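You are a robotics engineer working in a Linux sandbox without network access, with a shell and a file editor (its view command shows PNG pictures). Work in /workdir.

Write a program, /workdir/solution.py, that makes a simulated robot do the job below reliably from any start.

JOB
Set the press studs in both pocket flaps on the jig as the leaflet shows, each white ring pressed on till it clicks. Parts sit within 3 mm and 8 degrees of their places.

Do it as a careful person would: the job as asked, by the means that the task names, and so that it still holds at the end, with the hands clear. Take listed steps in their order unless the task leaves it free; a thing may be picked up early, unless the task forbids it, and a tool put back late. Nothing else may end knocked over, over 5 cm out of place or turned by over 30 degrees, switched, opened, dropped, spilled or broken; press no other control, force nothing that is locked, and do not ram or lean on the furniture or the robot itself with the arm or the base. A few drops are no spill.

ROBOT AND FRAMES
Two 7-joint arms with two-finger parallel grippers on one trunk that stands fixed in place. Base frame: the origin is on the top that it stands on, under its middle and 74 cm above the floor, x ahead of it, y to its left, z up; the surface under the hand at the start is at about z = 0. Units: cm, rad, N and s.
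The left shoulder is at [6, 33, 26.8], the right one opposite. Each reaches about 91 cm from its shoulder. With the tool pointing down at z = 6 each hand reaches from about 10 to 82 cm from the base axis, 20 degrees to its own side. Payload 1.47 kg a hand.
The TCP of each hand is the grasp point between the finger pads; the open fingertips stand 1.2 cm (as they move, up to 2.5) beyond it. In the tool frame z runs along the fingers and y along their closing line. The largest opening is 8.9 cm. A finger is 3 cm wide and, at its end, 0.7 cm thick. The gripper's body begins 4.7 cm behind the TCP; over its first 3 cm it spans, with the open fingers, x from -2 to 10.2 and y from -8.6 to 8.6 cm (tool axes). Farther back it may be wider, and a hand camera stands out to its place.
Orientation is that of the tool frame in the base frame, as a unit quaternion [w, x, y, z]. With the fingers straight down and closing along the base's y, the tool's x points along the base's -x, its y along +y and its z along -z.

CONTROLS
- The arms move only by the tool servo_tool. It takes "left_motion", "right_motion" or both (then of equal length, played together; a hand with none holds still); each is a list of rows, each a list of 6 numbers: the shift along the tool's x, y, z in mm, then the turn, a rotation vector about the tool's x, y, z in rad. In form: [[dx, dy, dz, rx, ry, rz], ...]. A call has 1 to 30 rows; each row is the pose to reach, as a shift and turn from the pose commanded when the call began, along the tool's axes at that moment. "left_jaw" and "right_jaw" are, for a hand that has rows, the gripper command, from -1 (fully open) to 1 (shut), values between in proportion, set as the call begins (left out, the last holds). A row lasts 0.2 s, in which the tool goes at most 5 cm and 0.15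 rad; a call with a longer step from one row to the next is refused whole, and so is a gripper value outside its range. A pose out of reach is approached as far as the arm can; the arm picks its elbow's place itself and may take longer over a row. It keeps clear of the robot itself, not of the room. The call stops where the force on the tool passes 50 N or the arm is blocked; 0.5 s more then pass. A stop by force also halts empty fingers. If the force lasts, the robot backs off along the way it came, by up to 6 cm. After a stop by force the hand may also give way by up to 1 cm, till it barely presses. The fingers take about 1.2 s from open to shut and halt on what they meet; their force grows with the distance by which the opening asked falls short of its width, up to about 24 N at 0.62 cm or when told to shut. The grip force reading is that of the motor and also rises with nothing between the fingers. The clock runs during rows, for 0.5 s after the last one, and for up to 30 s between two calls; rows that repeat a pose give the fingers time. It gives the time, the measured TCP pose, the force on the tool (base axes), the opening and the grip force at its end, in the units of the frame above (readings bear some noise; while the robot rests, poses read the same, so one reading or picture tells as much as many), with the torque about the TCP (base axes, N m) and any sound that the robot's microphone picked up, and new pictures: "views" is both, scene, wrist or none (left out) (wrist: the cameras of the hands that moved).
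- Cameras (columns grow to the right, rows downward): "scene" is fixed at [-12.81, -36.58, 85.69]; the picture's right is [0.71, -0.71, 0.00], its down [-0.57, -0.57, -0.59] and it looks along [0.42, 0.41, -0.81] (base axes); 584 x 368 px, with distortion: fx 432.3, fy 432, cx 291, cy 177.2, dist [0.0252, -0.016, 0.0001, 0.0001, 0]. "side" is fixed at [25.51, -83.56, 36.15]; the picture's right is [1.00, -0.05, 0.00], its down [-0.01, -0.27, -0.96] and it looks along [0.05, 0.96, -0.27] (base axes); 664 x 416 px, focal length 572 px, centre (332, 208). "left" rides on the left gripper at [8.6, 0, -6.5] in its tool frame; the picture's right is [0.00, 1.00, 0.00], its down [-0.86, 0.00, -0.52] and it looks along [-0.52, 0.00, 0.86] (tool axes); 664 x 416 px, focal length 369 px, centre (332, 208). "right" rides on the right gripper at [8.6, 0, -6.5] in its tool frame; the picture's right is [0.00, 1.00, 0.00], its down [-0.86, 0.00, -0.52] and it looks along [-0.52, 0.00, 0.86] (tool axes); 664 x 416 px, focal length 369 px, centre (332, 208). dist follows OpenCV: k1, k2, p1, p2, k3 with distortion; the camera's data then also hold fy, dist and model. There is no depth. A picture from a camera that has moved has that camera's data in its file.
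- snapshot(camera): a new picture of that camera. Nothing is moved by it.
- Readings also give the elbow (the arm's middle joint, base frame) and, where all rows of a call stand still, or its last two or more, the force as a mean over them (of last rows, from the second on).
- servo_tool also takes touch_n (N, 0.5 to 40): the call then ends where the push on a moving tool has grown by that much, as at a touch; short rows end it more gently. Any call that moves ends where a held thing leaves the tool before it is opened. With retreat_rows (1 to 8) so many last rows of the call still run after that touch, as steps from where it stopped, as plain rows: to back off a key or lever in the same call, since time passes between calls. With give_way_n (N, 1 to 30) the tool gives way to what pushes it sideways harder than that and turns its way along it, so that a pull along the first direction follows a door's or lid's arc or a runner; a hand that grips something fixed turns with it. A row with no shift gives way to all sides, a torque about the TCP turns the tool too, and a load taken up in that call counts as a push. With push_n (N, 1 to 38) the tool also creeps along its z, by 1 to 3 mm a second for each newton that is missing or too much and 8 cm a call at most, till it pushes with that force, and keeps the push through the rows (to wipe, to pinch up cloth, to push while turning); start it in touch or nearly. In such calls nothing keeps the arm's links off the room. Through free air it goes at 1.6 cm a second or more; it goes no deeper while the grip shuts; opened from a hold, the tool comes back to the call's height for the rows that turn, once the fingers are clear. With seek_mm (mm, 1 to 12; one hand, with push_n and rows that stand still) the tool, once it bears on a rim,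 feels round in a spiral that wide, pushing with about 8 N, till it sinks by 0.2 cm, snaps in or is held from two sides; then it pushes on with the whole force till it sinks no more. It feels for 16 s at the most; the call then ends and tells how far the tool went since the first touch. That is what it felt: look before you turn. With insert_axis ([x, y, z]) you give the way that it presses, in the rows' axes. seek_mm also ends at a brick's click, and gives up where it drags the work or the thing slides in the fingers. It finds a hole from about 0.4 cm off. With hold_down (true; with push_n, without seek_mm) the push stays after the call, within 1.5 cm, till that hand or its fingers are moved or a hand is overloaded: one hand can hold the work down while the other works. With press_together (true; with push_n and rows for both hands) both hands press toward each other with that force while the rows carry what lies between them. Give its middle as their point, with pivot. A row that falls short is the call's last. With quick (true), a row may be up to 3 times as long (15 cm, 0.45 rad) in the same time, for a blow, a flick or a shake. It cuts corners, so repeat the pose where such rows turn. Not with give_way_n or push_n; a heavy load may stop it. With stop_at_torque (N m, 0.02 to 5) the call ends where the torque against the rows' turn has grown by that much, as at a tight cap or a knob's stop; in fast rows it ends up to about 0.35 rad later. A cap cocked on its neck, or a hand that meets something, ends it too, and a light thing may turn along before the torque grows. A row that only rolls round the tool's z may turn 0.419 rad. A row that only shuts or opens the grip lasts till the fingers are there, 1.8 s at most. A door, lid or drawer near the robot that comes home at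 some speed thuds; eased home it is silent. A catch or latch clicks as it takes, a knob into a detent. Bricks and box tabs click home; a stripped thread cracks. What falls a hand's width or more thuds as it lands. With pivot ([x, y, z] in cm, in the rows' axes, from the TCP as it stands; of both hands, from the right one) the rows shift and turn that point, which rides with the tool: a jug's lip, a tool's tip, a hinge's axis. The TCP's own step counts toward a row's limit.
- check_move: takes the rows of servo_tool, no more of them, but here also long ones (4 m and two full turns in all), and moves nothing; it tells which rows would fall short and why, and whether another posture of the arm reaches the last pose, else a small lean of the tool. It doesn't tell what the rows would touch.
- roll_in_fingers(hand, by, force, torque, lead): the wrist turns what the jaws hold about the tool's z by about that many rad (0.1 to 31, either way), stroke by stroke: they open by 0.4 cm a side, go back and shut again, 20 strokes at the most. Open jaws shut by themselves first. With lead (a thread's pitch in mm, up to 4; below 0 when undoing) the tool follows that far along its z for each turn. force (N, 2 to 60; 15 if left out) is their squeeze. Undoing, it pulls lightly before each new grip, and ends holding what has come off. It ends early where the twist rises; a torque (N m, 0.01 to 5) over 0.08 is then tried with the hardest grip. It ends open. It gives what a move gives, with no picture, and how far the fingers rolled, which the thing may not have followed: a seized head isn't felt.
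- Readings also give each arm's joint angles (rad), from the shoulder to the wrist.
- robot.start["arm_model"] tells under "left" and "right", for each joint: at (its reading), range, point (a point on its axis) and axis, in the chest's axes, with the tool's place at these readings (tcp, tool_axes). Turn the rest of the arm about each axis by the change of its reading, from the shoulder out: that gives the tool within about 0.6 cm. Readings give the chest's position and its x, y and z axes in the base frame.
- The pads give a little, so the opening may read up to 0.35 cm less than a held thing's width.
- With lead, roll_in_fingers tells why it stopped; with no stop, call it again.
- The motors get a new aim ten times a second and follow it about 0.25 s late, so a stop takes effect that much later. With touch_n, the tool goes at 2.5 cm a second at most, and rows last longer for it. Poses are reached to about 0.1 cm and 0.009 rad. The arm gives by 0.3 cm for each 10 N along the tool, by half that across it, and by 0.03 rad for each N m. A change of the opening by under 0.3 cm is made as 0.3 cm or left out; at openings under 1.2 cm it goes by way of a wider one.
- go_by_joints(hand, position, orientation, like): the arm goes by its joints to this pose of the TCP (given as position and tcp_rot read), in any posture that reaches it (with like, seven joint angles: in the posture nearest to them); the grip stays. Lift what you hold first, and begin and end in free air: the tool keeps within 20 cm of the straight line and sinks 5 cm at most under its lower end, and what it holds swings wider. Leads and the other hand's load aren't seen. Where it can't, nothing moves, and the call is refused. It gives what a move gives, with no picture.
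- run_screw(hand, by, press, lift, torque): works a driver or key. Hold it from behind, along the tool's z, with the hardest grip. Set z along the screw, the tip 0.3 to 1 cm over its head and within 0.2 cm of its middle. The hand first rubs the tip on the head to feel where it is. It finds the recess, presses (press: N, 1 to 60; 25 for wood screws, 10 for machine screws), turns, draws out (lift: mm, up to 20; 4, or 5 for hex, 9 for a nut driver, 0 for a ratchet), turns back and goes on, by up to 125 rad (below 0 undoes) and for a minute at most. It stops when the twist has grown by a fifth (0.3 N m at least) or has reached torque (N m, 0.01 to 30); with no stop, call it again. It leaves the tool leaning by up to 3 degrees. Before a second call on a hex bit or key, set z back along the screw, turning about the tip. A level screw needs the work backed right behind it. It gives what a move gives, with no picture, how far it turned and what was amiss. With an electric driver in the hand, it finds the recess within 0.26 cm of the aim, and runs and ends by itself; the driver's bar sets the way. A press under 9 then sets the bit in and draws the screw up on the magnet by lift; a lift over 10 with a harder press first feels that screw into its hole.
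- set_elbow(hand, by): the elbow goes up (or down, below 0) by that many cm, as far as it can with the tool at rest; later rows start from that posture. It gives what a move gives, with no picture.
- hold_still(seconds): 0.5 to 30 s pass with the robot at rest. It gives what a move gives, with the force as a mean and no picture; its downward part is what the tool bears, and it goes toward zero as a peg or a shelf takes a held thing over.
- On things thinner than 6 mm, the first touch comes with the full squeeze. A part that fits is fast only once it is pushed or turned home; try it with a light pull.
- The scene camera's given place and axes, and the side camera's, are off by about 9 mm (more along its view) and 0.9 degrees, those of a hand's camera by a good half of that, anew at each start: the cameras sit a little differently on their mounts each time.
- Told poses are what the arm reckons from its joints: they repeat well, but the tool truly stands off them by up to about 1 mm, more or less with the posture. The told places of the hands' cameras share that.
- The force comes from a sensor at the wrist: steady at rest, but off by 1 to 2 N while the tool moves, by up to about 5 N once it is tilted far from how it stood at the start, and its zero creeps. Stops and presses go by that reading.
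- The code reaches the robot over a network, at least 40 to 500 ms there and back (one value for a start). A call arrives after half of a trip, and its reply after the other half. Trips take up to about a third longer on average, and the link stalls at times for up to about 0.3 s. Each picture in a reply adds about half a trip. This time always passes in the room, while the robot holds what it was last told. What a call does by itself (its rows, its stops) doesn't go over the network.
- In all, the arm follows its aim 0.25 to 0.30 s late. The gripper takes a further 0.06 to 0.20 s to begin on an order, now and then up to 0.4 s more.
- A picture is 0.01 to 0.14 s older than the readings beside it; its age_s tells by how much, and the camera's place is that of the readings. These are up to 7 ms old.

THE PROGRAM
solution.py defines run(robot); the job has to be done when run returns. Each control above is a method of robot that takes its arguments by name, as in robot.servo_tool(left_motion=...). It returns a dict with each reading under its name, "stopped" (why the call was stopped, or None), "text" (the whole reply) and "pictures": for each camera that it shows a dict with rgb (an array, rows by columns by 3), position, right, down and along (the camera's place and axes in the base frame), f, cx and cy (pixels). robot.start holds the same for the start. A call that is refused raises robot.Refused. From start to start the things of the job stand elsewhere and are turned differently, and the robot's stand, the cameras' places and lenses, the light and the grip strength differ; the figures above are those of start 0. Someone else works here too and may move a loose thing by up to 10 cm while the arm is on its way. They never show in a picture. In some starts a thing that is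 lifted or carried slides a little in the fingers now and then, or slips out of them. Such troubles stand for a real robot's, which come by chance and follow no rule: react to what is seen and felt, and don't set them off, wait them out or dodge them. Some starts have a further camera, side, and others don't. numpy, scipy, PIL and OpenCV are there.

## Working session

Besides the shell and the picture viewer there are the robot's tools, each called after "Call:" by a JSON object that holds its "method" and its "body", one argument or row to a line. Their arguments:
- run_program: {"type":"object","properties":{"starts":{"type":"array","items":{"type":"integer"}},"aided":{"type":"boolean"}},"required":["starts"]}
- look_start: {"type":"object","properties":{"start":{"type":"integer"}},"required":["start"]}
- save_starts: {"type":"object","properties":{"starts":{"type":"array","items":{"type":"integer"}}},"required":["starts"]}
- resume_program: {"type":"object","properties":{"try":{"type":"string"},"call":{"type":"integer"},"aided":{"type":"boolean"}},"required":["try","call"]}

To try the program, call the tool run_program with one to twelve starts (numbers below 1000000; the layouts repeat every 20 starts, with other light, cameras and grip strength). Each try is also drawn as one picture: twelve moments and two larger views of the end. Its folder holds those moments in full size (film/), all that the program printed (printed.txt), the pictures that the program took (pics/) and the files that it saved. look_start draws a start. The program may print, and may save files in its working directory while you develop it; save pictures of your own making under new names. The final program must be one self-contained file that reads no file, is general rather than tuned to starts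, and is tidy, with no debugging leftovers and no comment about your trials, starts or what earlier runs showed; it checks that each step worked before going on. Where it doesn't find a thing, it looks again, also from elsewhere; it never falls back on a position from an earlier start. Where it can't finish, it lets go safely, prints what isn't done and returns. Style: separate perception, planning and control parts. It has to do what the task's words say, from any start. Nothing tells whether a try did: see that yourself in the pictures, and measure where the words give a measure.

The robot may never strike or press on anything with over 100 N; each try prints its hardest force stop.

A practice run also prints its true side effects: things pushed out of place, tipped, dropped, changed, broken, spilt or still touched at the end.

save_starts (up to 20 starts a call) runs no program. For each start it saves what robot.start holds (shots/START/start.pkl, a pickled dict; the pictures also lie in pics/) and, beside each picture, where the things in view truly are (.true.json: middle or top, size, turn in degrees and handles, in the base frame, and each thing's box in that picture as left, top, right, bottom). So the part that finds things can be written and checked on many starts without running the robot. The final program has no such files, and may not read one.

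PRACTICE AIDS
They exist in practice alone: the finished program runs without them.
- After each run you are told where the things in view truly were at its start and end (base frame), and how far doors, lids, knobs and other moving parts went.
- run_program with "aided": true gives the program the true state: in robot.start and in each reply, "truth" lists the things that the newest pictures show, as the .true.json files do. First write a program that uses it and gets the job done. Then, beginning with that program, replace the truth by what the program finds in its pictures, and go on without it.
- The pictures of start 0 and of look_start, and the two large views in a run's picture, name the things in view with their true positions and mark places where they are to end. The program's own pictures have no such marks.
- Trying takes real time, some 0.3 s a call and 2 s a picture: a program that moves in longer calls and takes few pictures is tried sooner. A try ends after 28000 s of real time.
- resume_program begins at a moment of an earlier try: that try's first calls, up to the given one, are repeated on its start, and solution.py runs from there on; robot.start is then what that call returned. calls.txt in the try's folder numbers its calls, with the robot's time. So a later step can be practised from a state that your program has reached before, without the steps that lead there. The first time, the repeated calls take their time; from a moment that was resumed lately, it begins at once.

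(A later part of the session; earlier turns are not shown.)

```bash
cd /workdir; cat src/c_perception.py
```

```text
# ======================================================================================================
# Perception
# ======================================================================================================

MOUNT_SLACK = np.array([0.5, 0.5, 0.8, 0.01, 0.01, 0.01])
JIG_SLACK = (1, 1, 0, 0, 0, 0.1)
CLEAR_STEP = 0.03
EDGE_TOLERANCE = {'light': 1.0, 'red': 1.5, 'blue': 1.7}
FLAP_RED = 0.75
LEVEL_TILTS = {'cap': [0], 'ring': [0, np.pi]}
LEANING_TILTS = {'cap': np.radians([30, 80, 131]), 'ring': np.radians([30, 90, 150])}
MOST_TILT = {'cap': 2.6, 'ring': np.inf, 'flap': 0.9}


class View:
    """A hand camera's picture. Mount is that camera's correction, shared by all of its pictures."""

    def __init__(self, picture, mount, tool, opening):
        self.mount, self.tool = mount, tool
        axes = Rotation.from_matrix(np.transpose([picture['right'], picture['down'], picture['along']]))
        self.told = make_pose(picture['position'], axes.as_rotvec())
        self.focal, self.centre = picture['f'], np.array([picture['cx'], picture['cy']]) - 0.5
        self.clear = self._beside_fingers(picture['rgb'].shape[:2], opening)
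        self.channels = self._channels(picture['rgb'].astype(np.float32), self.clear > 0)

    @staticmethod
    def _channels(rgb, clear):
        """Redness with the flap's stitches closed, blueness up to that of a cap, lightness and whiteness."""
        red = np.log((rgb[..., 0] + 8) / (rgb[..., 1] + 8))
        red = cv2.morphologyEx(red, cv2.MORPH_CLOSE, cv2.getStructuringElement(cv2.MORPH_ELLIPSE, (7, 7)))
        red -= np.median(red[clear])
        balanced = rgb / np.median(rgb[clear & (red < FLAP_RED / 2)], axis=0)
        blue = np.log(balanced + 0.3) @ np.float32([-0.75, -0.75, 1.5])
        return {'red': red, 'blue': np.minimum(blue, 0.5), 'light': balanced.mean(axis=2), 'white': balanced.min(axis=2)}

    def _beside_fingers(self, shape, opening):
        mask = np.ones(shape, np.uint8)
        tip = fingertip_reach(opening)
        for side in (-1, 1):
            inner = side * opening / 2
            for part in (box((-1.65, 1.65), (inner - side * 0.2, inner + side * 1.0), (-2, tip + 0.2)),
                         box((-1.8, 1.8), (inner, inner + side * 2.6), (-3, tip - 1.9))):
                cv2.fillConvexPoly(mask, cv2.convexHull(self.project(apply(self.tool, part)).astype(np.int32)), 0)
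        mask[:4], mask[-4:], mask[:, :4], mask[:, -4:] = 0, 0, 0, 0
        return mask

    def hiding(self, solids, margin=0):
        """The same view with these solids blanked out, and so many pixels around them."""
        view = copy.copy(self)
        view.clear = self.clear.copy()
        for solid in solids:
            hull = cv2.convexHull(np.round(self.project(solid)).astype(np.int32))
            cv2.fillConvexPoly(view.clear, hull, 0)
            cv2.polylines(view.clear, [hull], True, 0, 1 + 2 * margin)
        return view

    @property
    def camera(self):
        return stepped(self.told, self.mount)

    def project(self, points):
        camera = self.camera
        local = (points - camera[:3, 3]) @ camera[:3, :3]
        return self.centre + self.focal * local[..., :2] / np.maximum(local[..., 2:], 0.5)

    def at_height(self, pixels, z):
        """The points at that height which these pixels show."""
        camera = self.camera
        flat = (np.asarray(pixels, float) - self.centre) / self.focal
        rays = np.concatenate([flat, np.ones_like(flat[..., :1])], axis=-1) @ camera[:3, :3].T
        return camera[:3, 3] + rays * (z - camera[2, 3]) / np.minimum(rays[..., 2:], -0.05)

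    def sample(self, image, pixels):
        return map_coordinates(image, [pixels[..., 1], pixels[..., 0]], order=1, mode='nearest')

    def shows(self, pixels):
        return self.sample(self.clear.astype(np.float32), pixels) > 0.99


class TopView:
    """A view redrawn as seen from straight above, true to scale (points per cm) at one height."""

    def __init__(self, view, z, scale):
        self.view, self.scale = view, scale
        rows, columns = view.clear.shape
        corners = view.at_height([(0, 0), (columns, 0), (0, rows), (columns, rows)], z)[:, :2]
        span = 1.3 * (view.camera[2, 3] - z)
        low = np.maximum(corners.min(axis=0), view.camera[:2, 3] - span)
        high = np.minimum(corners.max(axis=0), view.camera[:2, 3] + span)
        xs, ys = np.meshgrid(np.arange(low[0], high[0], 1 / scale), np.arange(low[1], high[1], 1 / scale))
        self.points = np.stack([xs, ys, np.full_like(xs, z)], axis=-1)
        self.pixels = view.project(self.points)
        self.blur = max(0.5 * view.focal / (view.camera[2, 3] - z) / scale, 0.3)
        self.shown = view.shows(self.pixels)
        self.light = np.where(self.shown, self.image('light'), np.float32(1))

    def image(self, channel):
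        return self.view.sample(cv2.GaussianBlur(self.view.channels[channel], (0, 0), self.blur), self.pixels)

    def most_on(self, image, loop):
        """For each point, the image's highest value on a closed line that is given relative to it."""
        corners = np.round(loop[:, :2] * self.scale).astype(np.int32)
        half = np.abs(corners).max()
        return cv2.dilate(image, cv2.polylines(np.zeros((2 * half + 1,) * 2, np.uint8), [corners + half], True, 1))

    def peaks(self, score, least):
        return (score == cv2.dilate(score, np.ones((15, 15), np.uint8))) & (score > least) & self.shown

    def draw(self, solids, half):
        """A template that is 1 on these solids, which lie about the origin, and 0 elsewhere."""
        template = np.zeros((2 * half + 1, 2 * half + 1), np.float32)
        for solid in solids:
            corners = np.round(16 * (solid[:, :2] * self.scale + half)).astype(np.int32)
            cv2.fillConvexPoly(template, cv2.convexHull(corners), 1, shift=4)
        return template

    def match(self, template):
        """How well a template, centred on each point, correlates with the lightness."""
        half = len(template) // 2
        padded = cv2.copyMakeBorder(self.light, half, half, half, half, cv2.BORDER_CONSTANT, value=1)
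        softened = cv2.GaussianBlur(template.astype(np.float32), (0, 0), 0.9)
        return cv2.matchTemplate(padded, softened, cv2.TM_CCOEFF_NORMED)


def spot_jig(view):
    """The empty jig's rough pose from the dark pattern of its rests, or None."""
    top = TopView(view, 3.6, 4)
    best_score, best_pose = 0.5, None
    for yaw in np.radians(np.arange(-45, 46, 3)):
        rests = [apply(level_pose((0, 0, 0), yaw), np.vstack(rest_solids(*die))) for die in DIES]
        _, score, _, (column, row) = cv2.minMaxLoc(top.match(1 - top.draw(rests, 36)))
        if score > best_score:
            best_score, best_pose = score, level_pose(top.points[row, column] * [1, 1, 0], yaw)
    if best_pose is None:
        return None
    rests = view.project(apply(best_pose, [rest_solids(*die)[0].mean(axis=0) for die in DIES]))
    return best_pose if view.shows(rests).all() and view.sample(view.channels['light'], rests).max() < 0.85 else None


def distinct(bodies):
    """Of bodies at the same place, the first."""
    return [body for k, body in enumerate(bodies) if nearest(bodies[:k], body.position, 1.4) is None]


def spot_caps(view, z):
    """Blue patches of a cap's size. The lower level catches a cap that glare has made pale."""
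    blue, caps = cv2.GaussianBlur(view.channels['blue'], (0, 0), 1), []
    for level, least_area in ((0.27, 0.6), (0.17, 1.5)):
        mask = cv2.morphologyEx((blue > level) * view.clear, cv2.MORPH_CLOSE, np.ones((5, 5), np.uint8))
        for contour in cv2.findContours(mask, cv2.RETR_EXTERNAL, cv2.CHAIN_APPROX_NONE)[0]:
            rim = view.at_height(contour[:, 0], z)[:, :2].astype(np.float32)
            moments = cv2.moments(rim)
            if least_area < moments['m00'] < 5.5 and np.ptp(rim, axis=0).max() < 3.6:
                middle = (moments['m10'] / moments['m00'], moments['m01'] / moments['m00'], z)
                caps.append(Body('cap', level_pose(middle)))
    return distinct(caps)


def lying_rings(top):
    """Rings by the bands of their grooved face, or by the hole in their plain face."""
    radius = np.hypot(*np.mgrid[-14:15, -14:15]) / top.scale
    grooved = np.select([radius < 0.27, radius < 0.42, radius < 0.69, radius < 0.96], [0.1, 0.9, 0.65, 1.0], 0.45)
    face, tint = circle(0.6, 0), np.maximum(top.image('red'), top.image('blue'))
    holed = (-top.most_on(-top.light, face) > np.maximum(1.25 * top.light, 0.7)) & (top.most_on(tint, face) < 0.2)
    points = [*top.points[top.peaks(top.match(grooved), 0.55)],
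              *top.points[top.peaks(top.match(radius[6:-6, 6:-6] > 0.32) * holed, 0.68)]]
    return [Body('ring', level_pose(point - [0, 0, RING_HALF])) for point in points]


def standing_rings(top):
    """Rings on their edge, by a bar that is whiter than all around it."""
    white = cv2.GaussianBlur(np.where(top.shown, top.image('white'), np.float32(9)), (0, 0), 0.7)
    corners, yaws = np.array([(1, 1, 0), (1, -1, 0), (-1, -1, 0), (-1, 1, 0)]), np.radians(np.arange(0, 180, 15))
    ratios = []
    for yaw in yaws:
        bar, around = (apply(level_pose((0, 0, 0), yaw), corners * size) for size in ((0.12, 0.55, 0), (0.72, 1.3, 0)))
        ratios.append(-top.most_on(-white, bar) / np.maximum(top.most_on(white, around), 0.8))
    peaks = top.peaks(np.max(ratios, axis=0), 1.07)
    return [Body('ring', level_pose(point - [0, 0, RING_RADIUS], yaw) @ make_pose(turn=(0, np.pi / 2, 0)))
            for point, yaw in zip(top.points[peaks], yaws[np.argmax(ratios, axis=0)[peaks]])]


def spot_rings(view, z):
    top = TopView(view, z + RING_HALF, 12)
    return distinct(lying_rings(top) + standing_rings(top))


def spot_flaps(view, z):
    """Lays a flap's shape over what is red, one flap after the other; support is the share of it that is red."""
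    top = TopView(view, z, 3)
    votes = np.where(top.image('red') > FLAP_RED, 1, -1).astype(np.float32) * top.shown
    flaps = []
    for _ in DIE_ROWS:
        choices = []
        for yaw in np.radians(np.arange(0, 360, 6)):
            shape = top.draw(Body('flap', level_pose((0, 0, 0), yaw)).solids, 23)
            tally = cv2.filter2D(votes, -1, shape / shape.sum(), borderType=cv2.BORDER_CONSTANT)
            _, share, _, (column, row) = cv2.minMaxLoc(tally)
            choices.append(Body('flap', level_pose(top.points[row, column], yaw), support=share))
        flap = max(choices, key=lambda choice: choice.support)
        if flap.support > 0.25:
            flaps.append(flap)
            local = apply(np.linalg.inv(flap.pose), top.points)
            votes[(np.abs(local[..., :2]) < [FLAP_HALF_WIDTH + 0.7, FLAP_HALF_LENGTH + 1]).all(axis=2)] = 0
    return flaps


SPOTTERS = {'cap': spot_caps, 'flap': spot_flaps, 'ring': spot_rings}


def nearest(bodies, place, within):
    bodies = [body for body in bodies if distance(body.position, place) < within]
    return min(bodies, key=lambda body: distance(body.position, place), default=None)


def inside(pixels, hull, margin):
    """Which pixels lie within a convex hull, as OpenCV orders it, grown by a margin."""
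    edges = np.roll(hull, -1, axis=0) - hull
    normals = edges[:, ::-1] * [1, -1] / np.maximum(np.linalg.norm(edges, axis=1, keepdims=True), 1e-9)
    return (np.einsum('pek,ek->pe', pixels[:, None] - hull, normals) < margin).all(axis=1)


def hull_of(pixels):
    return cv2.convexHull(pixels.astype(np.float32), returnPoints=False)[:, 0]


def outline_points(view, pose, outline, covers):
    """Evenly spread points on the visible part of an outline: in the body's frame, as pixels, and their normals."""
    corners = [view.project(apply(pose, solid)) for solid in outline.solids]
    loops = [hull_of(pixels) for pixels in corners]
    hulls = [pixels[loop] for pixels, loop in zip(corners, loops)]
    parts = []
    for solid, loop, hull in zip(outline.solids, loops, hulls):
        edges = np.roll(hull, -1, axis=0) - hull
        lengths = np.maximum(np.linalg.norm(edges, axis=1), 1e-9)
        ends = np.cumsum(lengths)
        along = np.arange(1, ends[-1], max(2.5, ends[-1] / 150))
        k = np.searchsorted(ends, along)
        share = 1 - (ends[k] - along) / lengths[k]
        points = solid[loop[k]] + share[:, None] * (solid[np.roll(loop, -1)[k]] - solid[loop[k]])
        pixels = view.project(apply(pose, points))
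        normals = edges[k, ::-1] * [1, -1] / lengths[k, None]
        keep = view.shows(pixels) & ((lengths[k] < 12) | (np.minimum(share, 1 - share) * lengths[k] > 3))
        for other in [h for h in hulls if h is not hull] + covers:
            keep &= ~inside(pixels + normals, other, 1.0)
        parts.append((points[keep], pixels[keep], normals[keep]))
    return [np.concatenate(column) for column in zip(*parts)]


def find_steps(view, outline, pixels, normals, reach):
    """Along each normal, the offset and the strength of the clearest step within reach pixels."""
    offsets = np.arange(-reach - 1, reach + 1.01, 0.25)
    sideways = normals[:, None, None, ::-1] * [1, -1] * np.array([-1, 0, 1])[:, None]
    grid = pixels[:, None, None] + normals[:, None, None] * offsets[:, None, None] + sideways
    profiles = view.sample(view.channels[outline.channel], grid).mean(axis=2)
    slopes = 4 * gaussian_filter1d(profiles, 2.5, axis=1, order=1, mode='nearest')
    slopes = slopes * outline.polarity if outline.polarity else np.abs(slopes)
    slopes *= view.shows(grid[:, :, 1])
    peak = np.argmax((slopes * (1 - 0.4 * (offsets / (reach + 1)) ** 2))[:, 4:-4], axis=1) + 4
    before, top, after = (slopes[np.arange(len(peak)), peak + shift] for shift in (-1, 0, 1))
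    fine = np.clip(0.5 * (before - after) / np.minimum(before - 2 * top + after, -1e-9), -1, 1)
    return offsets[peak] + 0.25 * fine, top


def match_edges(view, body, covers, reach):
    """Pairs the body's outline with steps in the picture: points, where they are seen, normals, strengths."""
    hulls = [pixels[hull_of(pixels)] for pixels in map(view.project, covers)]
    sight = np.linalg.solve(body.pose, view.camera)[:3, 3]
    outlines = [outline for outline in SHAPES[body.kind]
                if not outline.face or outline.face * sight[2] > 0.35 * np.linalg.norm(sight)]
    parts = []
    for outline in [outline for outline in outlines if outline.polarity or reach <= 7] or outlines:
        points, pixels, normals = outline_points(view, body.pose, outline, hulls)
        if body.kind == 'jig':
            bare = view.sample(view.channels['red'], pixels) < FLAP_RED / 2
            points, pixels, normals = points[bare], pixels[bare], normals[bare]
        offsets, strengths = find_steps(view, outline, pixels, normals, reach)
        parts.append((points, pixels + offsets[:, None] * normals, normals, strengths))
    return [np.concatenate(column) for column in zip(*parts)]


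def fit(bodies, views, reaches, mount=None):
    """Moves the bodies, and the mount if given, till their outlines lie on the edges in the views.

    Bodies come from the lowest to the highest: each may be hidden by the later ones.
    """
    guesses = [body.pose for body in bodies]
    slack = np.concatenate([body.slack for body in bodies] + [MOUNT_SLACK * (mount is not None)])
    free = np.flatnonzero(slack)
    state = np.zeros(len(slack))
    if mount is not None:
        state[-6:] = mount

    def misses(state, matches):
        for k, (body, guess) in enumerate(zip(bodies, guesses)):
            body.pose = stepped(guess, state[6 * k:6 * k + 6])
        if mount is not None:
            mount[:] = state[-6:]
        return [((view.project(apply(body.pose, points)) - seen) * normals).sum(axis=1)
                for view, body, points, seen, normals, _ in matches]

    for reach in reaches:
        matches = []
        for k, body in enumerate(bodies):
            above = [solid for other in bodies[k + 1:] for solid in other.solids]
            matches += [(view, body, *match_edges(view, body, above, reach)) for view in views]
        trust = np.clip(np.concatenate([match[-1] for match in matches]) / CLEAR_STEP - 0.5, 0, 1)
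        for _ in range(3):
            miss = np.concatenate(misses(state, matches))
            nudges = 1e-3 * np.diag(slack)[free]
            slopes = np.array([np.concatenate(misses(state + nudge, matches)) - miss for nudge in nudges]) * 1e3
            weights = 0.25 * trust / (1 + (miss / max(0.6, reach / 3)) ** 2)
            pull = (slopes * weights) @ miss + state[free] / slack[free]
            state[free] -= slack[free] * np.linalg.solve((slopes * weights) @ slopes.T + np.eye(len(free)), pull)
        final = misses(state, matches)
    for body in bodies:
        tolerance = EDGE_TOLERANCE[SHAPES[body.kind][0].channel]
        hits = np.concatenate([(np.abs(miss) < tolerance) & (match[-1] > CLEAR_STEP)
                               for miss, match in zip(final, matches) if match[1] is body])
        body.support, body.evidence = hits.sum() / max(len(hits), 12), 2 * hits.sum() - len(hits)


def crossing(rays):
    """The point nearest to rays that are given as an origin and one more point."""
    matrix, total = np.zeros((3, 3)), np.zeros(3)
    for origin, point in rays:
        direction = (point - origin) / np.linalg.norm(point - origin)
        across = np.eye(3) - np.outer(direction, direction)
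        matrix, total = matrix + across, total + across @ origin
    return np.linalg.solve(matrix, total)


def measure(spots, views):
    """The pose of a loose thing that was spotted in each of the views; None if no pose explains them.

    Of poses that fit alike, a level one is preferred.
    """
    kind = spots[0].kind
    if kind == 'flap':
        view, spot = max(zip(views, spots), key=lambda pair: pair[1].support)
        bodies = [Body(kind, level_pose(view.at_height(view.project(spot.position), z), yaw_of(spot.pose) + turn),
                       (1, 1, 1, 0.2, 0.2, 0.2)) for z in (1.5, 3, 4.5) for turn in (0, np.pi)]
        reaches = (30, 20, 12, 7, 4, 2)
    else:
        middle = crossing([(view.camera[:3, 3], spot.position) for view, spot in zip(views, spots)])
        bodies = [Body(kind, make_pose(middle, (0, tilt, 0)), (0.5, 0.5, 0.5, 0, 0, 0)) for tilt in LEVEL_TILTS[kind]]
        bodies += [Body(kind, level_pose(middle, yaw) @ make_pose(turn=(0, tilt, 0)), (0.5, 0.5, 0.5, 0.3, 0.3, 0))
                   for tilt in LEANING_TILTS[kind] for yaw in np.arange(8) * np.pi / 4]
        reaches = (7, 7, 4, 3, 2)
    for body in bodies:
        fit([body], views, reaches)
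    likely = [body for body in bodies if body.support > 0.6 and tilt_of(body.pose) < MOST_TILT[kind]]
    return max(likely, key=lambda body: body.evidence * (1 if body.slack[3] else 1.15), default=None)


def refind(kind, pose, views, slack, reach=6):
    """The thing as it is seen at about that pose."""
    body = Body(kind, pose, slack)
    fit([body], views, (reach, (reach + 2) // 2, 3, 2))
    return body
```

```bash
cd /workdir; cat src/d_planning.py src/e_control.py
```

```text
# ======================================================================================================
# Planning
# ======================================================================================================

SIDES = {'right': -1, 'left': 1}
EASY_ROLL, MOST_ROLL = 2.2, 2.75
CARRY_HEIGHT = 9.0
SURVEY_HEIGHT, SURVEY_LEAN = 26.0, 0.54
NEAREST_REACH, FARTHEST_REACH, WRIST_BEHIND_TCP = 19.8, 70.8, 24.7
UPRIGHT = np.radians(12)
ALL_YAWS = np.radians(np.arange(-180, 180, 10))
RELEASE_LEANS = np.radians(np.arange(-26, 58))

# Where the camera looks straight down from (x, y, tool yaw): over the bench, and in the jig's frame.
BENCH_STATIONS = [(37, -5, 0), (37, -20, 0), (32, 8, -1.0), (45, -5, -2.6), (27, -12, 0), (27, 10, -1.6)]
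JIG_STATIONS = [(10, 0, 0), (-7, 0, 0), (0, 20, -1.6), (12, 0, -2.6), (5, -20, 0), (-8, 15, -2.4), (-6, -14, -1.6),
                (15, 18, -1.6), (15, -18, -1.6)]
# Views of the jig (turn from its front, offset of the TCP beyond it, height).
CALIBRATION_VIEWS = [(2.6, 0, 15), (2.6, 5, 10), (1.3, 3, 11), (0, 5, 10), (0, 0, 16)]
INSPECTION_VIEWS = [(0, 1.5, 15), (1.3, 1.5, 15)]


def shoulder(side):
    return np.array([6.0, 33.0 * SIDES[side]])


def bearing(side, position):
    x, y = np.asarray(position)[:2] - shoulder(side)
    return np.arctan2(y, x)


def wrist_roll(side, position, yaw):
    """About the last joint's angle. It ends at pi, where the camera points at the arm's own shoulder."""
    return wrap(SIDES[side] * (yaw - bearing(side, position)) - np.pi)


def yaw_for_roll(side, position, roll):
    return bearing(side, position) + SIDES[side] * (roll + np.pi)


def easy_yaw(side, position, yaw):
    roll = wrist_roll(side, position, yaw)
    return yaw if abs(roll) < EASY_ROLL else yaw_for_roll(side, position, -EASY_ROLL)


def upright_joints(side, tool):
    return [float(-SIDES[side] * bearing(side, wrist_of(tool))), 0, 0, 2.2, 0, 0.9, float(tool_roll(side, tool))]


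def wrist_of(tool):
    return apply(tool, (0, 0, -WRIST_BEHIND_TCP))


def overreach(side, wrist):
    """By how much the wrist would be too near its shoulder or too far from it."""
    span = distance(wrist, shoulder(side))
    return max(NEAREST_REACH - span, span - FARTHEST_REACH, 0)


def sides_for(place):
    """The arms that may reach a place, in the order in which to try them."""
    return sorted((side for side in SIDES if overreach(side, place) < 10), key=lambda side: overreach(side, place))


def tool_roll(side, tool):
    return wrist_roll(side, wrist_of(tool), yaw_of(tool))


def arc_path(side, start, goal, last_joint):
    """The wrist's way round the shoulder that keeps the last joint in its range, as a function on 0..1."""
    def polar(tool):
        wrist = wrist_of(tool)
        return np.array([distance(wrist, shoulder(side)), bearing(side, wrist), tool[2, 3], tool_roll(side, tool),
                         lean_of(tool), bank_of(tool)])

    first = polar(start)
    first[3] = last_joint + wrap(first[3] - last_joint)
    change = polar(goal) - first

    def path(share):
        radius, angle, z, roll, lean, bank = first + share * change
        wrist = shoulder(side) + radius * np.array([np.cos(angle), np.sin(angle)])
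        tool = tool_pose((0, 0, z), yaw_for_roll(side, wrist, roll), lean, bank)
        return shifted(tool, (*(wrist - wrist_of(tool)[:2]), 0))

    return path


def view_pose(side, place, yaw, beyond, height, lean=0.0):
    """The tool at that height and so far beyond the place, as seen from its camera."""
    position = np.r_[place[:2], height]
    for _ in range(3):
        yaw = easy_yaw(side, position, yaw)
        position = np.array([place[0] + beyond * np.cos(yaw), place[1] + beyond * np.sin(yaw), height])
    return tool_pose(position, yaw, lean)


def survey_pose(side, place, yaw):
    """The camera looking straight down at the place, turned as near to that yaw as leaves the arm unfolded."""
    tools = [view_pose(side, place, -SIDES[side] * yaw + turn, 4.0, SURVEY_HEIGHT, SURVEY_LEAN)
             for turn in (0, 0.8, -0.8, 1.6, -1.6, 2.4, -2.4)]
    return max(tools, key=lambda tool: min(distance(wrist_of(tool), shoulder(side)), 30))


def park_pose(side):
    return tool_pose((38, 27 * SIDES[side], 50), SIDES[side])


def gripper_points(*openings):
    """Points on the fingers at each opening, and on the hand, its camera and the wrist, in the tool's frame."""
    across = np.linspace(-1.5, 1.5, 7)
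    parts = [box(np.linspace(-2, 10.2, 5), np.linspace(0, 8.6, 4), (-4.7, -7.7)), box((11.5,), (0, 3), (-6.5, -10))]
    for opening in openings:
        tip, inner = fingertip_reach(opening), opening / 2
        plate = box(across, (inner, inner + 0.35, inner + 0.7), (tip, tip - 0.6, tip - 1.2))
        rib = box((-0.8, -0.3, 0.3, 0.8), (inner + 1.05, inner + 1.4), (tip - 0.68, tip - 2))
        parts += [plate, rib, box((-1.5, 0, 1.5), (inner + 1.6,), (tip - 4.2,))]
    half = np.vstack(parts)
    return np.vstack([half, half * [1, -1, 1]] + [circle(5.5, z, corners=12) for z in (-9, -15, -21, -27)])


class Site:
    """What stands on the bench, as upright blocks with rounded corners."""

    # In the jig's frame: x, y, half length, half width, radius around that, top.
    FIXED = ([(5, 0, 16, 30, 0, BOARD_TOP), (0, 0, 7.9, 7.6, 0.8, PLATE_TOP)]
             + [(x, y, 0, 0, 1.3, DIE_TOP) for x, y in DIES]
             + [(x + 3.55, np.sign(y) * 4.69, 0.77, 1.69, 0, 3.58) for x, y in DIES]
             + [(x + 4.55, np.sign(y) * 4.69, 0.23, 1.69, 0, 4.15) for x, y in DIES]
             + [(x, y, 0, 0, 0.8, 1.7) for x in (-5.5, 0.5) for y in (15.5, 21.5)]
             + [(x, y, 0, 0, 0.6, 1.5) for x in (-5.5, 0.5) for y in (-15.5, -21.5)]
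             + [(x + 0.6, y + end, 2.3, 0.6, 0.25, 2.3) for x, y in FLAP_RAILS for end in (-4.7, 4.7)])
    # In the base frame: the trunk's foot, its bracket and its pole, which leans back, and the arms' columns.
    ROBOT = ([(0, 0, 0, 0, 5, 8), (0, 0, 7.2, 3, 0, 11.3), (-1, 0, 0, 0, 3.2, 20), (-12, 0, 9, 0, 3, 90)]
             + [(*shoulder(side), 0, 0, radius, top) for side in SIDES for radius, top in ((7, 30), (9.5, 2.5))])
    # The leaflet leans back from behind the board.
    LEAFLET_FOOT, LEAFLET_SLOPE, LEAFLET_HALF_WIDTH = 22.3, 0.73, 27
    # In a flap's frame: x, y, yaw, half length, half width.
    FLAP = ([(0, 0, 0, FLAP_HALF_WIDTH, 3.81), (1.385, 0, 0, 1.55, FLAP_HALF_LENGTH)]
            + [(-0.825, side * 4.575, side * 0.81, 2.0, 1.0) for side in (1, -1)])

    def __init__(self, jig, things=()):
        self.jig = jig
        blocks = [(*apply(jig, (x, y, 0))[:2], yaw_of(jig), *size) for x, y, *size in self.FIXED]
        blocks += [(x, y, 0, *size) for x, y, *size in self.ROBOT]
        for thing in things:
            for solid in thing.solids:
                middle, top = solid.mean(axis=0), solid[:, 2].max()
                if thing.kind == 'flap':
                    blocks += [(*apply(thing.pose, (x, y, 0))[:2], yaw_of(thing.pose) + yaw, *size, 0.05, top)
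                               for x, y, yaw, *size in self.FLAP]
                else:
                    blocks.append((*middle[:2], 0, 0, 0, distance(solid.T, middle).max() + 0.12, top))
        self.blocks = np.array(blocks, float).T

    def _beside(self, points):
        """How far each point is from each block, seen from above."""
        x, y, yaw, half_length, half_width, radius, _ = self.blocks
        dx, dy = points[:, :1] - x, points[:, 1:2] - y
        along = np.abs(dx * np.cos(yaw) + dy * np.sin(yaw)) - half_length
        across = np.abs(dy * np.cos(yaw) - dx * np.sin(yaw)) - half_width
        return np.hypot(np.maximum(along, 0), np.maximum(across, 0)) - radius

    def _before_leaflet(self, points):
        x, y, z = apply(np.linalg.inv(self.jig), points).T
        return np.maximum(0.8 * (self.LEAFLET_FOOT + self.LEAFLET_SLOPE * z - x), np.abs(y) - self.LEAFLET_HALF_WIDTH)

    def height(self, points):
        return np.where(self._beside(np.atleast_2d(points)) <= 0, self.blocks[6], 0).max(axis=1)

    def clearance(self, points):
        gaps = np.maximum(self._beside(points), points[:, 2:] - self.blocks[6])
        return min(gaps.min(), points[:, 2].min(), self._before_leaflet(points).min())

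    def may_hold(self, place):
        """Whether a loose thing can lie there: not where the leaflet's drawings or the robot are."""
        ground = np.array([[place[0], place[1], 0.0]])
        tall = self.blocks[6] > 7
        return self._before_leaflet(ground)[0] > -1.5 and self._beside(ground)[0, tall].min() > 2.5

    def free_places(self, radius=3.0):
        """Flat, empty places on and before the board."""
        grid = apply(self.jig, box(np.arange(-17, 18, 1.5), np.arange(-26, 27, 1.5), (0,)))
        patch = np.vstack([circle(radius * share, 0, corners=16) for share in (0.3, 0.65, 1)])
        heights = self.height((grid[:, None] + patch).reshape(-1, 3)).reshape(len(grid), -1)
        grid[:, 2] = heights.max(axis=1)
        return grid[(np.ptp(heights, axis=1) == 0) & (grid[:, 2] <= BOARD_TOP)]


class Grasp:
    """The tool's pose, the opening to come with, the one to ask for, and the width of what is then held.

    A snatch only gets a stud out of a tight place: it may turn in the fingers, to any width.
    """

    def __init__(self, tool, opening, squeeze, width, cost, snatch=False):
        self.tool, self.opening, self.squeeze, self.width, self.cost = tool, opening, squeeze, width, cost
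        self.snatch = snatch

    def holds(self, opening):
        return opening > 0.12 if self.snatch else -0.17 < opening - self.width < 0.3


def pinch(point, yaw, lean, ahead, depth, width, bank=0.0):
    """The tool pose that has the point between its pads, so far toward the camera and so far in from the tips."""
    return tool_pose(point, yaw, lean, bank) @ make_pose((-ahead, 0, depth - fingertip_reach(width)))


# Ways to pinch a stud: the tool's lean in degrees, ahead, depth, the room between the fingers and it, and a cost.
# A prong is taken off centre, so that the camera still sees the head. Leaning pinches reach nearer and farther,
# and let the hand turn a fallen stud further round.
PRONG_PINCHES = [(0, 0.8, 0.37, 1.1, 0), (0, 1.05, 0.3, 0.8, 2), (0, 0.3, 0.3, 0.8, 4), (0, 0.8, 0.1, 0.7, 6),
                 (20, -1.15, 0.2, 1.1, 9), (-17, 1.15, 0.2, 1.1, 10)]
WALL_PINCHES = [(0, 0, 0.17, 1.1, 0), (0, 0.7, 0.1, 0.6, 3), (0, 0, 0, 0.6, 4), (0, 1.1, 0, 0.6, 6),
                (0, -1.1, 0, 0.6, 6), (20, -1.1, 0.1, 1.1, 11), (-17, 1.1, 0.1, 1.1, 12)]
TURN_OVER_PINCHES = [(56, -1.33, 0.17, 1.1, -15)]
LEANING_PINCHES = [(0, ahead, depth, room, abs(ahead))
                   for ahead in (0, 0.6, -0.6, 1, -1) for depth, room in ((0.35, 0.85), (0.22, 0.65))]
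LYING_PINCHES = [(lean, ahead, depth, room, cost - 8)
                 for lean, ahead, cost in ((-15, -0.1, 0), (-15, 0.4, 1), (-12, -0.5, 1), (-15, 1.0, 3), (-8, -1.0, 4))
                 for depth, room in ((0.35, 0.85), (0.22, 0.65))]
# Ways to push a stud: the tool's turn from the stroke's heading, how far behind the stud it starts, and its lean.
SHOVES = [(0, 2.8, 0), (np.pi, 2.8, 0)] + [(turn, 2.3, lean) for turn in (np.pi / 2, -np.pi / 2) for lean in (0, 0.8)]


def is_level(thing):
    return abs(thing.pose[2, 2]) > np.cos(UPRIGHT)


def stud_grasps(stud):
    """Pinches on a cap or ring. A tilted one is taken by its level diameter, about which the hand can right it."""
    tilt, point = tilt_of(stud.pose), stud.position
    width = 2 * (CAP_RADIUS if stud.kind == 'cap' else RING_RADIUS)
    facing = np.arctan2(stud.pose[1, 2], stud.pose[0, 2])
    if tilt < UPRIGHT and stud.kind == 'cap':
        point, width = apply(stud.pose, (0, 0, 0.6)), 2 * PRONG_RADIUS
        ways = [(yaw, 0, PRONG_PINCHES) for yaw in ALL_YAWS]
    elif is_level(stud):
        ways = [(yaw, 0, WALL_PINCHES + TURN_OVER_PINCHES * int(tilt > UPRIGHT)) for yaw in ALL_YAWS]
    else:
        lying = int(tilt > np.radians(55))
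        ends = (0, 12 * lying, LEANING_PINCHES), (np.pi, 0, LEANING_PINCHES + LYING_PINCHES * lying)
        ways = [(facing + turn + skew, extra + 8 * abs(skew), pinches)
                for skew in (0, 0.15, -0.15, 0.3, -0.3) for turn, extra, pinches in ends]
    return [Grasp(pinch(point, yaw, np.radians(lean), ahead, depth, width), width + room, 0, width, cost + extra)
            for yaw, extra, pinches in ways for lean, ahead, depth, room, cost in pinches]


def snatches(stud):
    """Pinches on whatever part of a stud stands highest; deep ones, and those across its thin side, come first."""
    points, grasps = np.vstack(stud.solids), []
    for yaw, depth in product(ALL_YAWS, (0.9, 0.6, 0.4, 0.25)):
        frame = level_pose((0, 0, points[:, 2].max() - depth), yaw)
        part = apply(np.linalg.inv(frame), points[points[:, 2] > frame[2, 3]])
        middle, width = apply(frame, (part.min(axis=0) + part.max(axis=0)) * [0.5, 0.5, 0]), np.ptp(part[:, 1])
        grasps += [Grasp(pinch(middle, yaw, 0, ahead, 0, width), max(width + 0.7, 1.3), 0, width,
                         30 - 15 * depth + 4 * width + 2 * abs(ahead), snatch=True) for ahead in (0, 0.9, -0.9)]
    return grasps


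def flap_grasps(flap):
    """Light pinches across the flap's width, square to its face."""
    width = 2 * FLAP_HALF_WIDTH
    tools = [flap.pose @ tool_pose((0, 0, 0), yaw) for yaw in (-np.pi / 2, np.pi / 2)]
    return [Grasp(pinch(flap.position, yaw_of(tool), lean_of(tool), ahead, depth, width, bank_of(tool)),
                  width + room, width - 0.23, width, cost + 2 * abs(ahead))
            for depth, room, cost in ((0.55, 1.3, 0), (0.55, 0.7, 1), (0.3, 0.7, 3), (0.15, 0.7, 10), (0, 0.7, 20))
            for ahead in range(-4, 5) for tool in tools]


def is_ready(held):
    """Whether a thing sits in the fingers so that it can go into its slot."""
    return tilt_of(held.pose) > np.pi - UPRIGHT and abs(held.position[0]) < 1.25


def effort(side, tool, now):
    """Grows with the wrist's way to this pose and near the arm's limits; infinite beyond the wrist's end stop."""
    roll = tool_roll(side, tool)
    if abs(roll) > MOST_ROLL:
        return np.inf
    way = abs(roll - tool_roll(side, now))
    beyond = overreach(side, wrist_of(tool))
    return way + 4 * max(abs(roll) - EASY_ROLL, 0) + 3 * abs(roll * lean_of(tool)) + 20 * min(beyond, 1) + beyond


def crowding(gap):
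    return 20 * max(0.35 - gap, 0) if gap > 0.03 else np.inf


def ranked(costs, choices):
    """The cheapest choices, then an ever thinner selection of the others."""
    order = [k for k in np.argsort(costs, kind='stable') if np.isfinite(costs[k])]
    return [choices[k] for rank, k in enumerate(order) if rank % (1 + rank // 8) == 0][:30]


def plan_grasps(site, side, now, thing):
    """The ways to take the thing that touch nothing else, the best first."""
    grasps = flap_grasps(thing) if thing.kind == 'flap' else stud_grasps(thing) + snatches(thing)
    costs = []
    for grasp in grasps:
        points = gripper_points(grasp.opening, (grasp.opening + grasp.width) / 2, grasp.width)
        costs.append(grasp.cost + crowding(site.clearance(apply(grasp.tool, points))) + effort(side, grasp.tool, now))
    return ranked(costs, grasps)


def plan_shoves(site, side, now, stud):
    """First and last poses of strokes with which the shut fingers can push a stud toward open ground."""
    points, strokes, costs = gripper_points(0), [], []
    for heading in yaw_of(site.jig) + np.radians(np.arange(0, 360, 15)):
        stroke = level_pose(stud.position, heading)
        way = stroke[:3, 0]
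        track = [stud.position + circle(0.8, 0, corners=8) + length * way for length in (1, 2, 3, 4)]
        free = sum(np.clip(site.clearance(place), -0.3, 0.2) for place in track)
        for (turn, behind, lean), aside, length in product(SHOVES, (0, 0.4, -0.4), (4, 2)):
            start = pinch(apply(stroke, (-behind, aside, 0)), heading + turn, lean, -1.4 * (lean > 0), 0, 0)
            swept = apply(start, points[points[:, 2] > 0]) + np.arange(0, length + 0.1, 0.5)[:, None, None] * way
            gap = min(site.clearance(swept.reshape(-1, 3)), site.clearance(apply(start, points)))
            strokes.append((start, shifted(start, length * way)))
            gain = 10 * free + 2 * length - 3 * abs(aside) - 10 * lean
            costs.append(crowding(gap) + effort(side, start, now) - gain)
    return ranked(costs, strokes)


def plan_looks(site, side, now, place, height, opening, taken):
    """Poses over the place whose cameras stand well apart from the views taken, the nearest first."""
    tools = [tool_pose(place, yaw, lean) @ make_pose((0, 0, -height)) for lean in (0, 0.35, -0.25) for yaw in ALL_YAWS]
    points = gripper_points(opening)
    return ranked([effort(side, tool, now) + 20 * abs(lean_of(tool))
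                   if site.clearance(apply(tool, points)) > 1 and all(
                       abs(wrap(yaw_of(tool) - yaw_of(view.tool))) > 0.75 for view in taken) else np.inf
                   for tool in tools], tools)


def tool_for(pose, grip):
    """The tool pose that brings a thing, held at grip in the tool's frame, to that pose."""
    return pose @ np.linalg.inv(grip)


def plan_set_downs(site, side, now, held, opening):
    """Tool poses that leave a held stud as upright as the hand can turn it, at best with room for the hand all round."""
    uprightness = np.sin(RELEASE_LEANS) * held.pose[0, 2] - np.cos(RELEASE_LEANS) * held.pose[2, 2]
    lean = RELEASE_LEANS[np.argmax(uprightness - 0.07 * np.abs(RELEASE_LEANS))] if uprightness.max() > -0.3 else 0.0
    points = np.vstack([gripper_points(opening), *held.solids])
    tools, costs = [], []
    places = [place for place in site.free_places() if 24 < distance(place, shoulder(side)) < 64]
    detours = [0.1 * distance(place, now[:3, 3]) + 6 * (site.clearance(place + circle(13.5, 6)) < 0.1) for place in places]
    for place, detour in [(places[k], detours[k]) for k in np.argsort(detours)[:60:2]]:
        for yaw in ALL_YAWS[::2]:
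            tool = tool_pose(place, yaw, lean) @ make_pose(-held.position)
            tool[2, 3] += place[2] + 0.12 - apply(tool, points)[:, 2].min()
            hand = apply(tool, points)
            if site.clearance(hand) > 0.1 and site.clearance(hand[points[:, 2] < -4]) > 1.2:
                tools.append(tool)
                costs.append(detour + effort(side, tool, now))
    return ranked(costs, tools)


# ======================================================================================================
# Control
# ======================================================================================================

class Setback(Exception):
    """A step did not work out; the job looks at how things stand and tries again."""


class OutOfReach(Setback):
    """This arm cannot get there; the other one may."""


class Arm:
    """One arm with its gripper and camera."""

    ROW_TURN = 0.13
    LEG_ROWS = 17
    GIVE = 0.038  # how far the commanded pose runs ahead of the tool for each newton

    def __init__(self, robot, side):
        self.robot, self.side = robot, side
        self.reply = robot.start
        self.aim = self.pose
        self.mount = np.zeros(6)
        self.calibrated = False

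    def read(self, name):
        return self.reply[f'{self.side}_{name}']

    @property
    def pose(self):
        w, x, y, z = self.read('tcp_rot')
        return make_pose(self.read('position'), Rotation.from_quat([x, y, z, w]).as_rotvec())

    @property
    def opening(self):
        return self.read('opening')

    @property
    def twisted(self):
        return abs(self.read('joint angles')[2]) > 0.6

    def _rows(self, poses):
        rows, last_turn = [], np.zeros(3)
        for pose in poses:
            shift, turn = np.split(pose_step(self.aim, pose), 2)
            if turn @ last_turn < -1:
                turn = turn * (1 - 2 * np.pi / np.linalg.norm(turn))
            rows.append([*(10 * shift).tolist(), *turn.tolist()])
            last_turn = turn
        return rows

    def _servo(self, poses, opening=None, **options):
        """Plays poses as rows. Rows count from the commanded pose, which is tracked against the readings."""
        options[f'{self.side}_motion'] = self._rows(poses)
        if opening is not None:
            options[f'{self.side}_jaw'] = float(np.clip(1 - 2 * opening / FULL_OPENING, -1, 1))
        try:
            self.reply = self.robot.servo_tool(**options)
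        except self.robot.Refused as refusal:
            raise Setback(refusal) from refusal
        miss = pose_step(poses[-1], self.pose)
        shift, turn = np.linalg.norm(miss[:3]), np.linalg.norm(miss[3:])
        lost = self.reply['stopped'] or shift > 0.2 or turn > 0.02
        self.aim = self.pose if lost else stepped(poses[-1], 0.4 * miss)
        return not self.reply['stopped'] and shift < 0.8 and turn < 0.06

    def _path(self, goal):
        return arc_path(self.side, self.aim, goal, self.read('joint angles')[6])

    def move(self, goal, opening=None, row_step=4.0):
        """Moves through free air, starting and ending gently."""
        path = self._path(goal)
        steps = np.array([pose_step(path(share), path(share + 0.1)) for share in np.arange(0, 0.95, 0.1)])
        length, turn = (10 * np.linalg.norm(part, axis=1).max() for part in (steps[:, :3], steps[:, 3:]))
        if length < 0.15 and turn < 0.02 and (opening is None or abs(opening - self.opening) < 0.3):
            return
        rows = max(length / row_step, turn / self.ROW_TURN, 0.5)
        legs = int(np.ceil(rows / self.LEG_ROWS))
        for leg in range(legs):
            t = np.linspace(0, 1, int(np.ceil(1.5 * rows / legs)) + 2)[1:]
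            poses = [path((leg + s) / legs) for s in t * t * (3 - 2 * t)]
            if not self._servo(poses + poses[-1:], opening):
                raise Setback(self.reply['stopped'] or 'a pose was out of reach')

    def move_by_joints(self, goal):
        """Moves in the upright posture, with the elbow in the plane of shoulder and hand."""
        x, y, z, w = Rotation.from_matrix(goal[:3, :3]).as_quat().tolist()
        try:
            self.reply = self.robot.go_by_joints(hand=self.side, position=goal[:3, 3].tolist(),
                                                 orientation=[w, x, y, z], like=upright_joints(self.side, goal))
        except self.robot.Refused:
            self.move(goal)
        else:
            self.aim = self.pose

    def reaches(self, *goals):
        """Whether the arm can go to the first goal and from there straight to the others."""
        path = self._path(goals[0])
        rows = self._rows([path(s) for s in np.linspace(0.1, 1, 10)] + list(goals[1:]))
        try:
            return 'every row is in reach' in self.robot.check_move(**{f'{self.side}_motion': rows})['text']
        except self.robot.Refused:
            return False

    def feel(self, goal, force, row_step=0.1):
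        """Goes straight toward goal and stops at a touch; tells whether there was one."""
        step = pose_step(self.aim, goal)
        count = int(np.clip(np.ceil(np.linalg.norm(step[:3]) / row_step), 1, 29))
        poses = [stepped(self.aim, step * (k + 1) / count) for k in range(count)]
        self._servo(poses + poses[-1:], touch_n=force)
        return bool(self.reply['stopped'])

    def press(self, *forces):
        """Pushes down with one force after the other till something clicks, and eases off; tells whether it did."""
        for force in forces:
            self._servo([self.aim] * 3, push_n=force)
            clicked = 'snap' in str(self.reply.get('heard'))
            if clicked:
                break
        self.aim = shifted(self.pose, (0, 0, -self.GIVE * self.read('contact_force')[2]))
        self._servo([self.pose] * 3)
        return clicked

    def set_fingers(self, opening):
        self._servo([self.aim], opening)

    def rise(self, height):
        """Goes straight up to that height, if below it."""
        if self.aim[2, 3] < height - 0.1:
            self.move(at_least(self.aim, height), row_step=1.5)

    def look(self):
        picture = self.robot.snapshot(camera=self.side)['pictures'][self.side]
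        return View(picture, self.mount, self.pose, self.opening)
```

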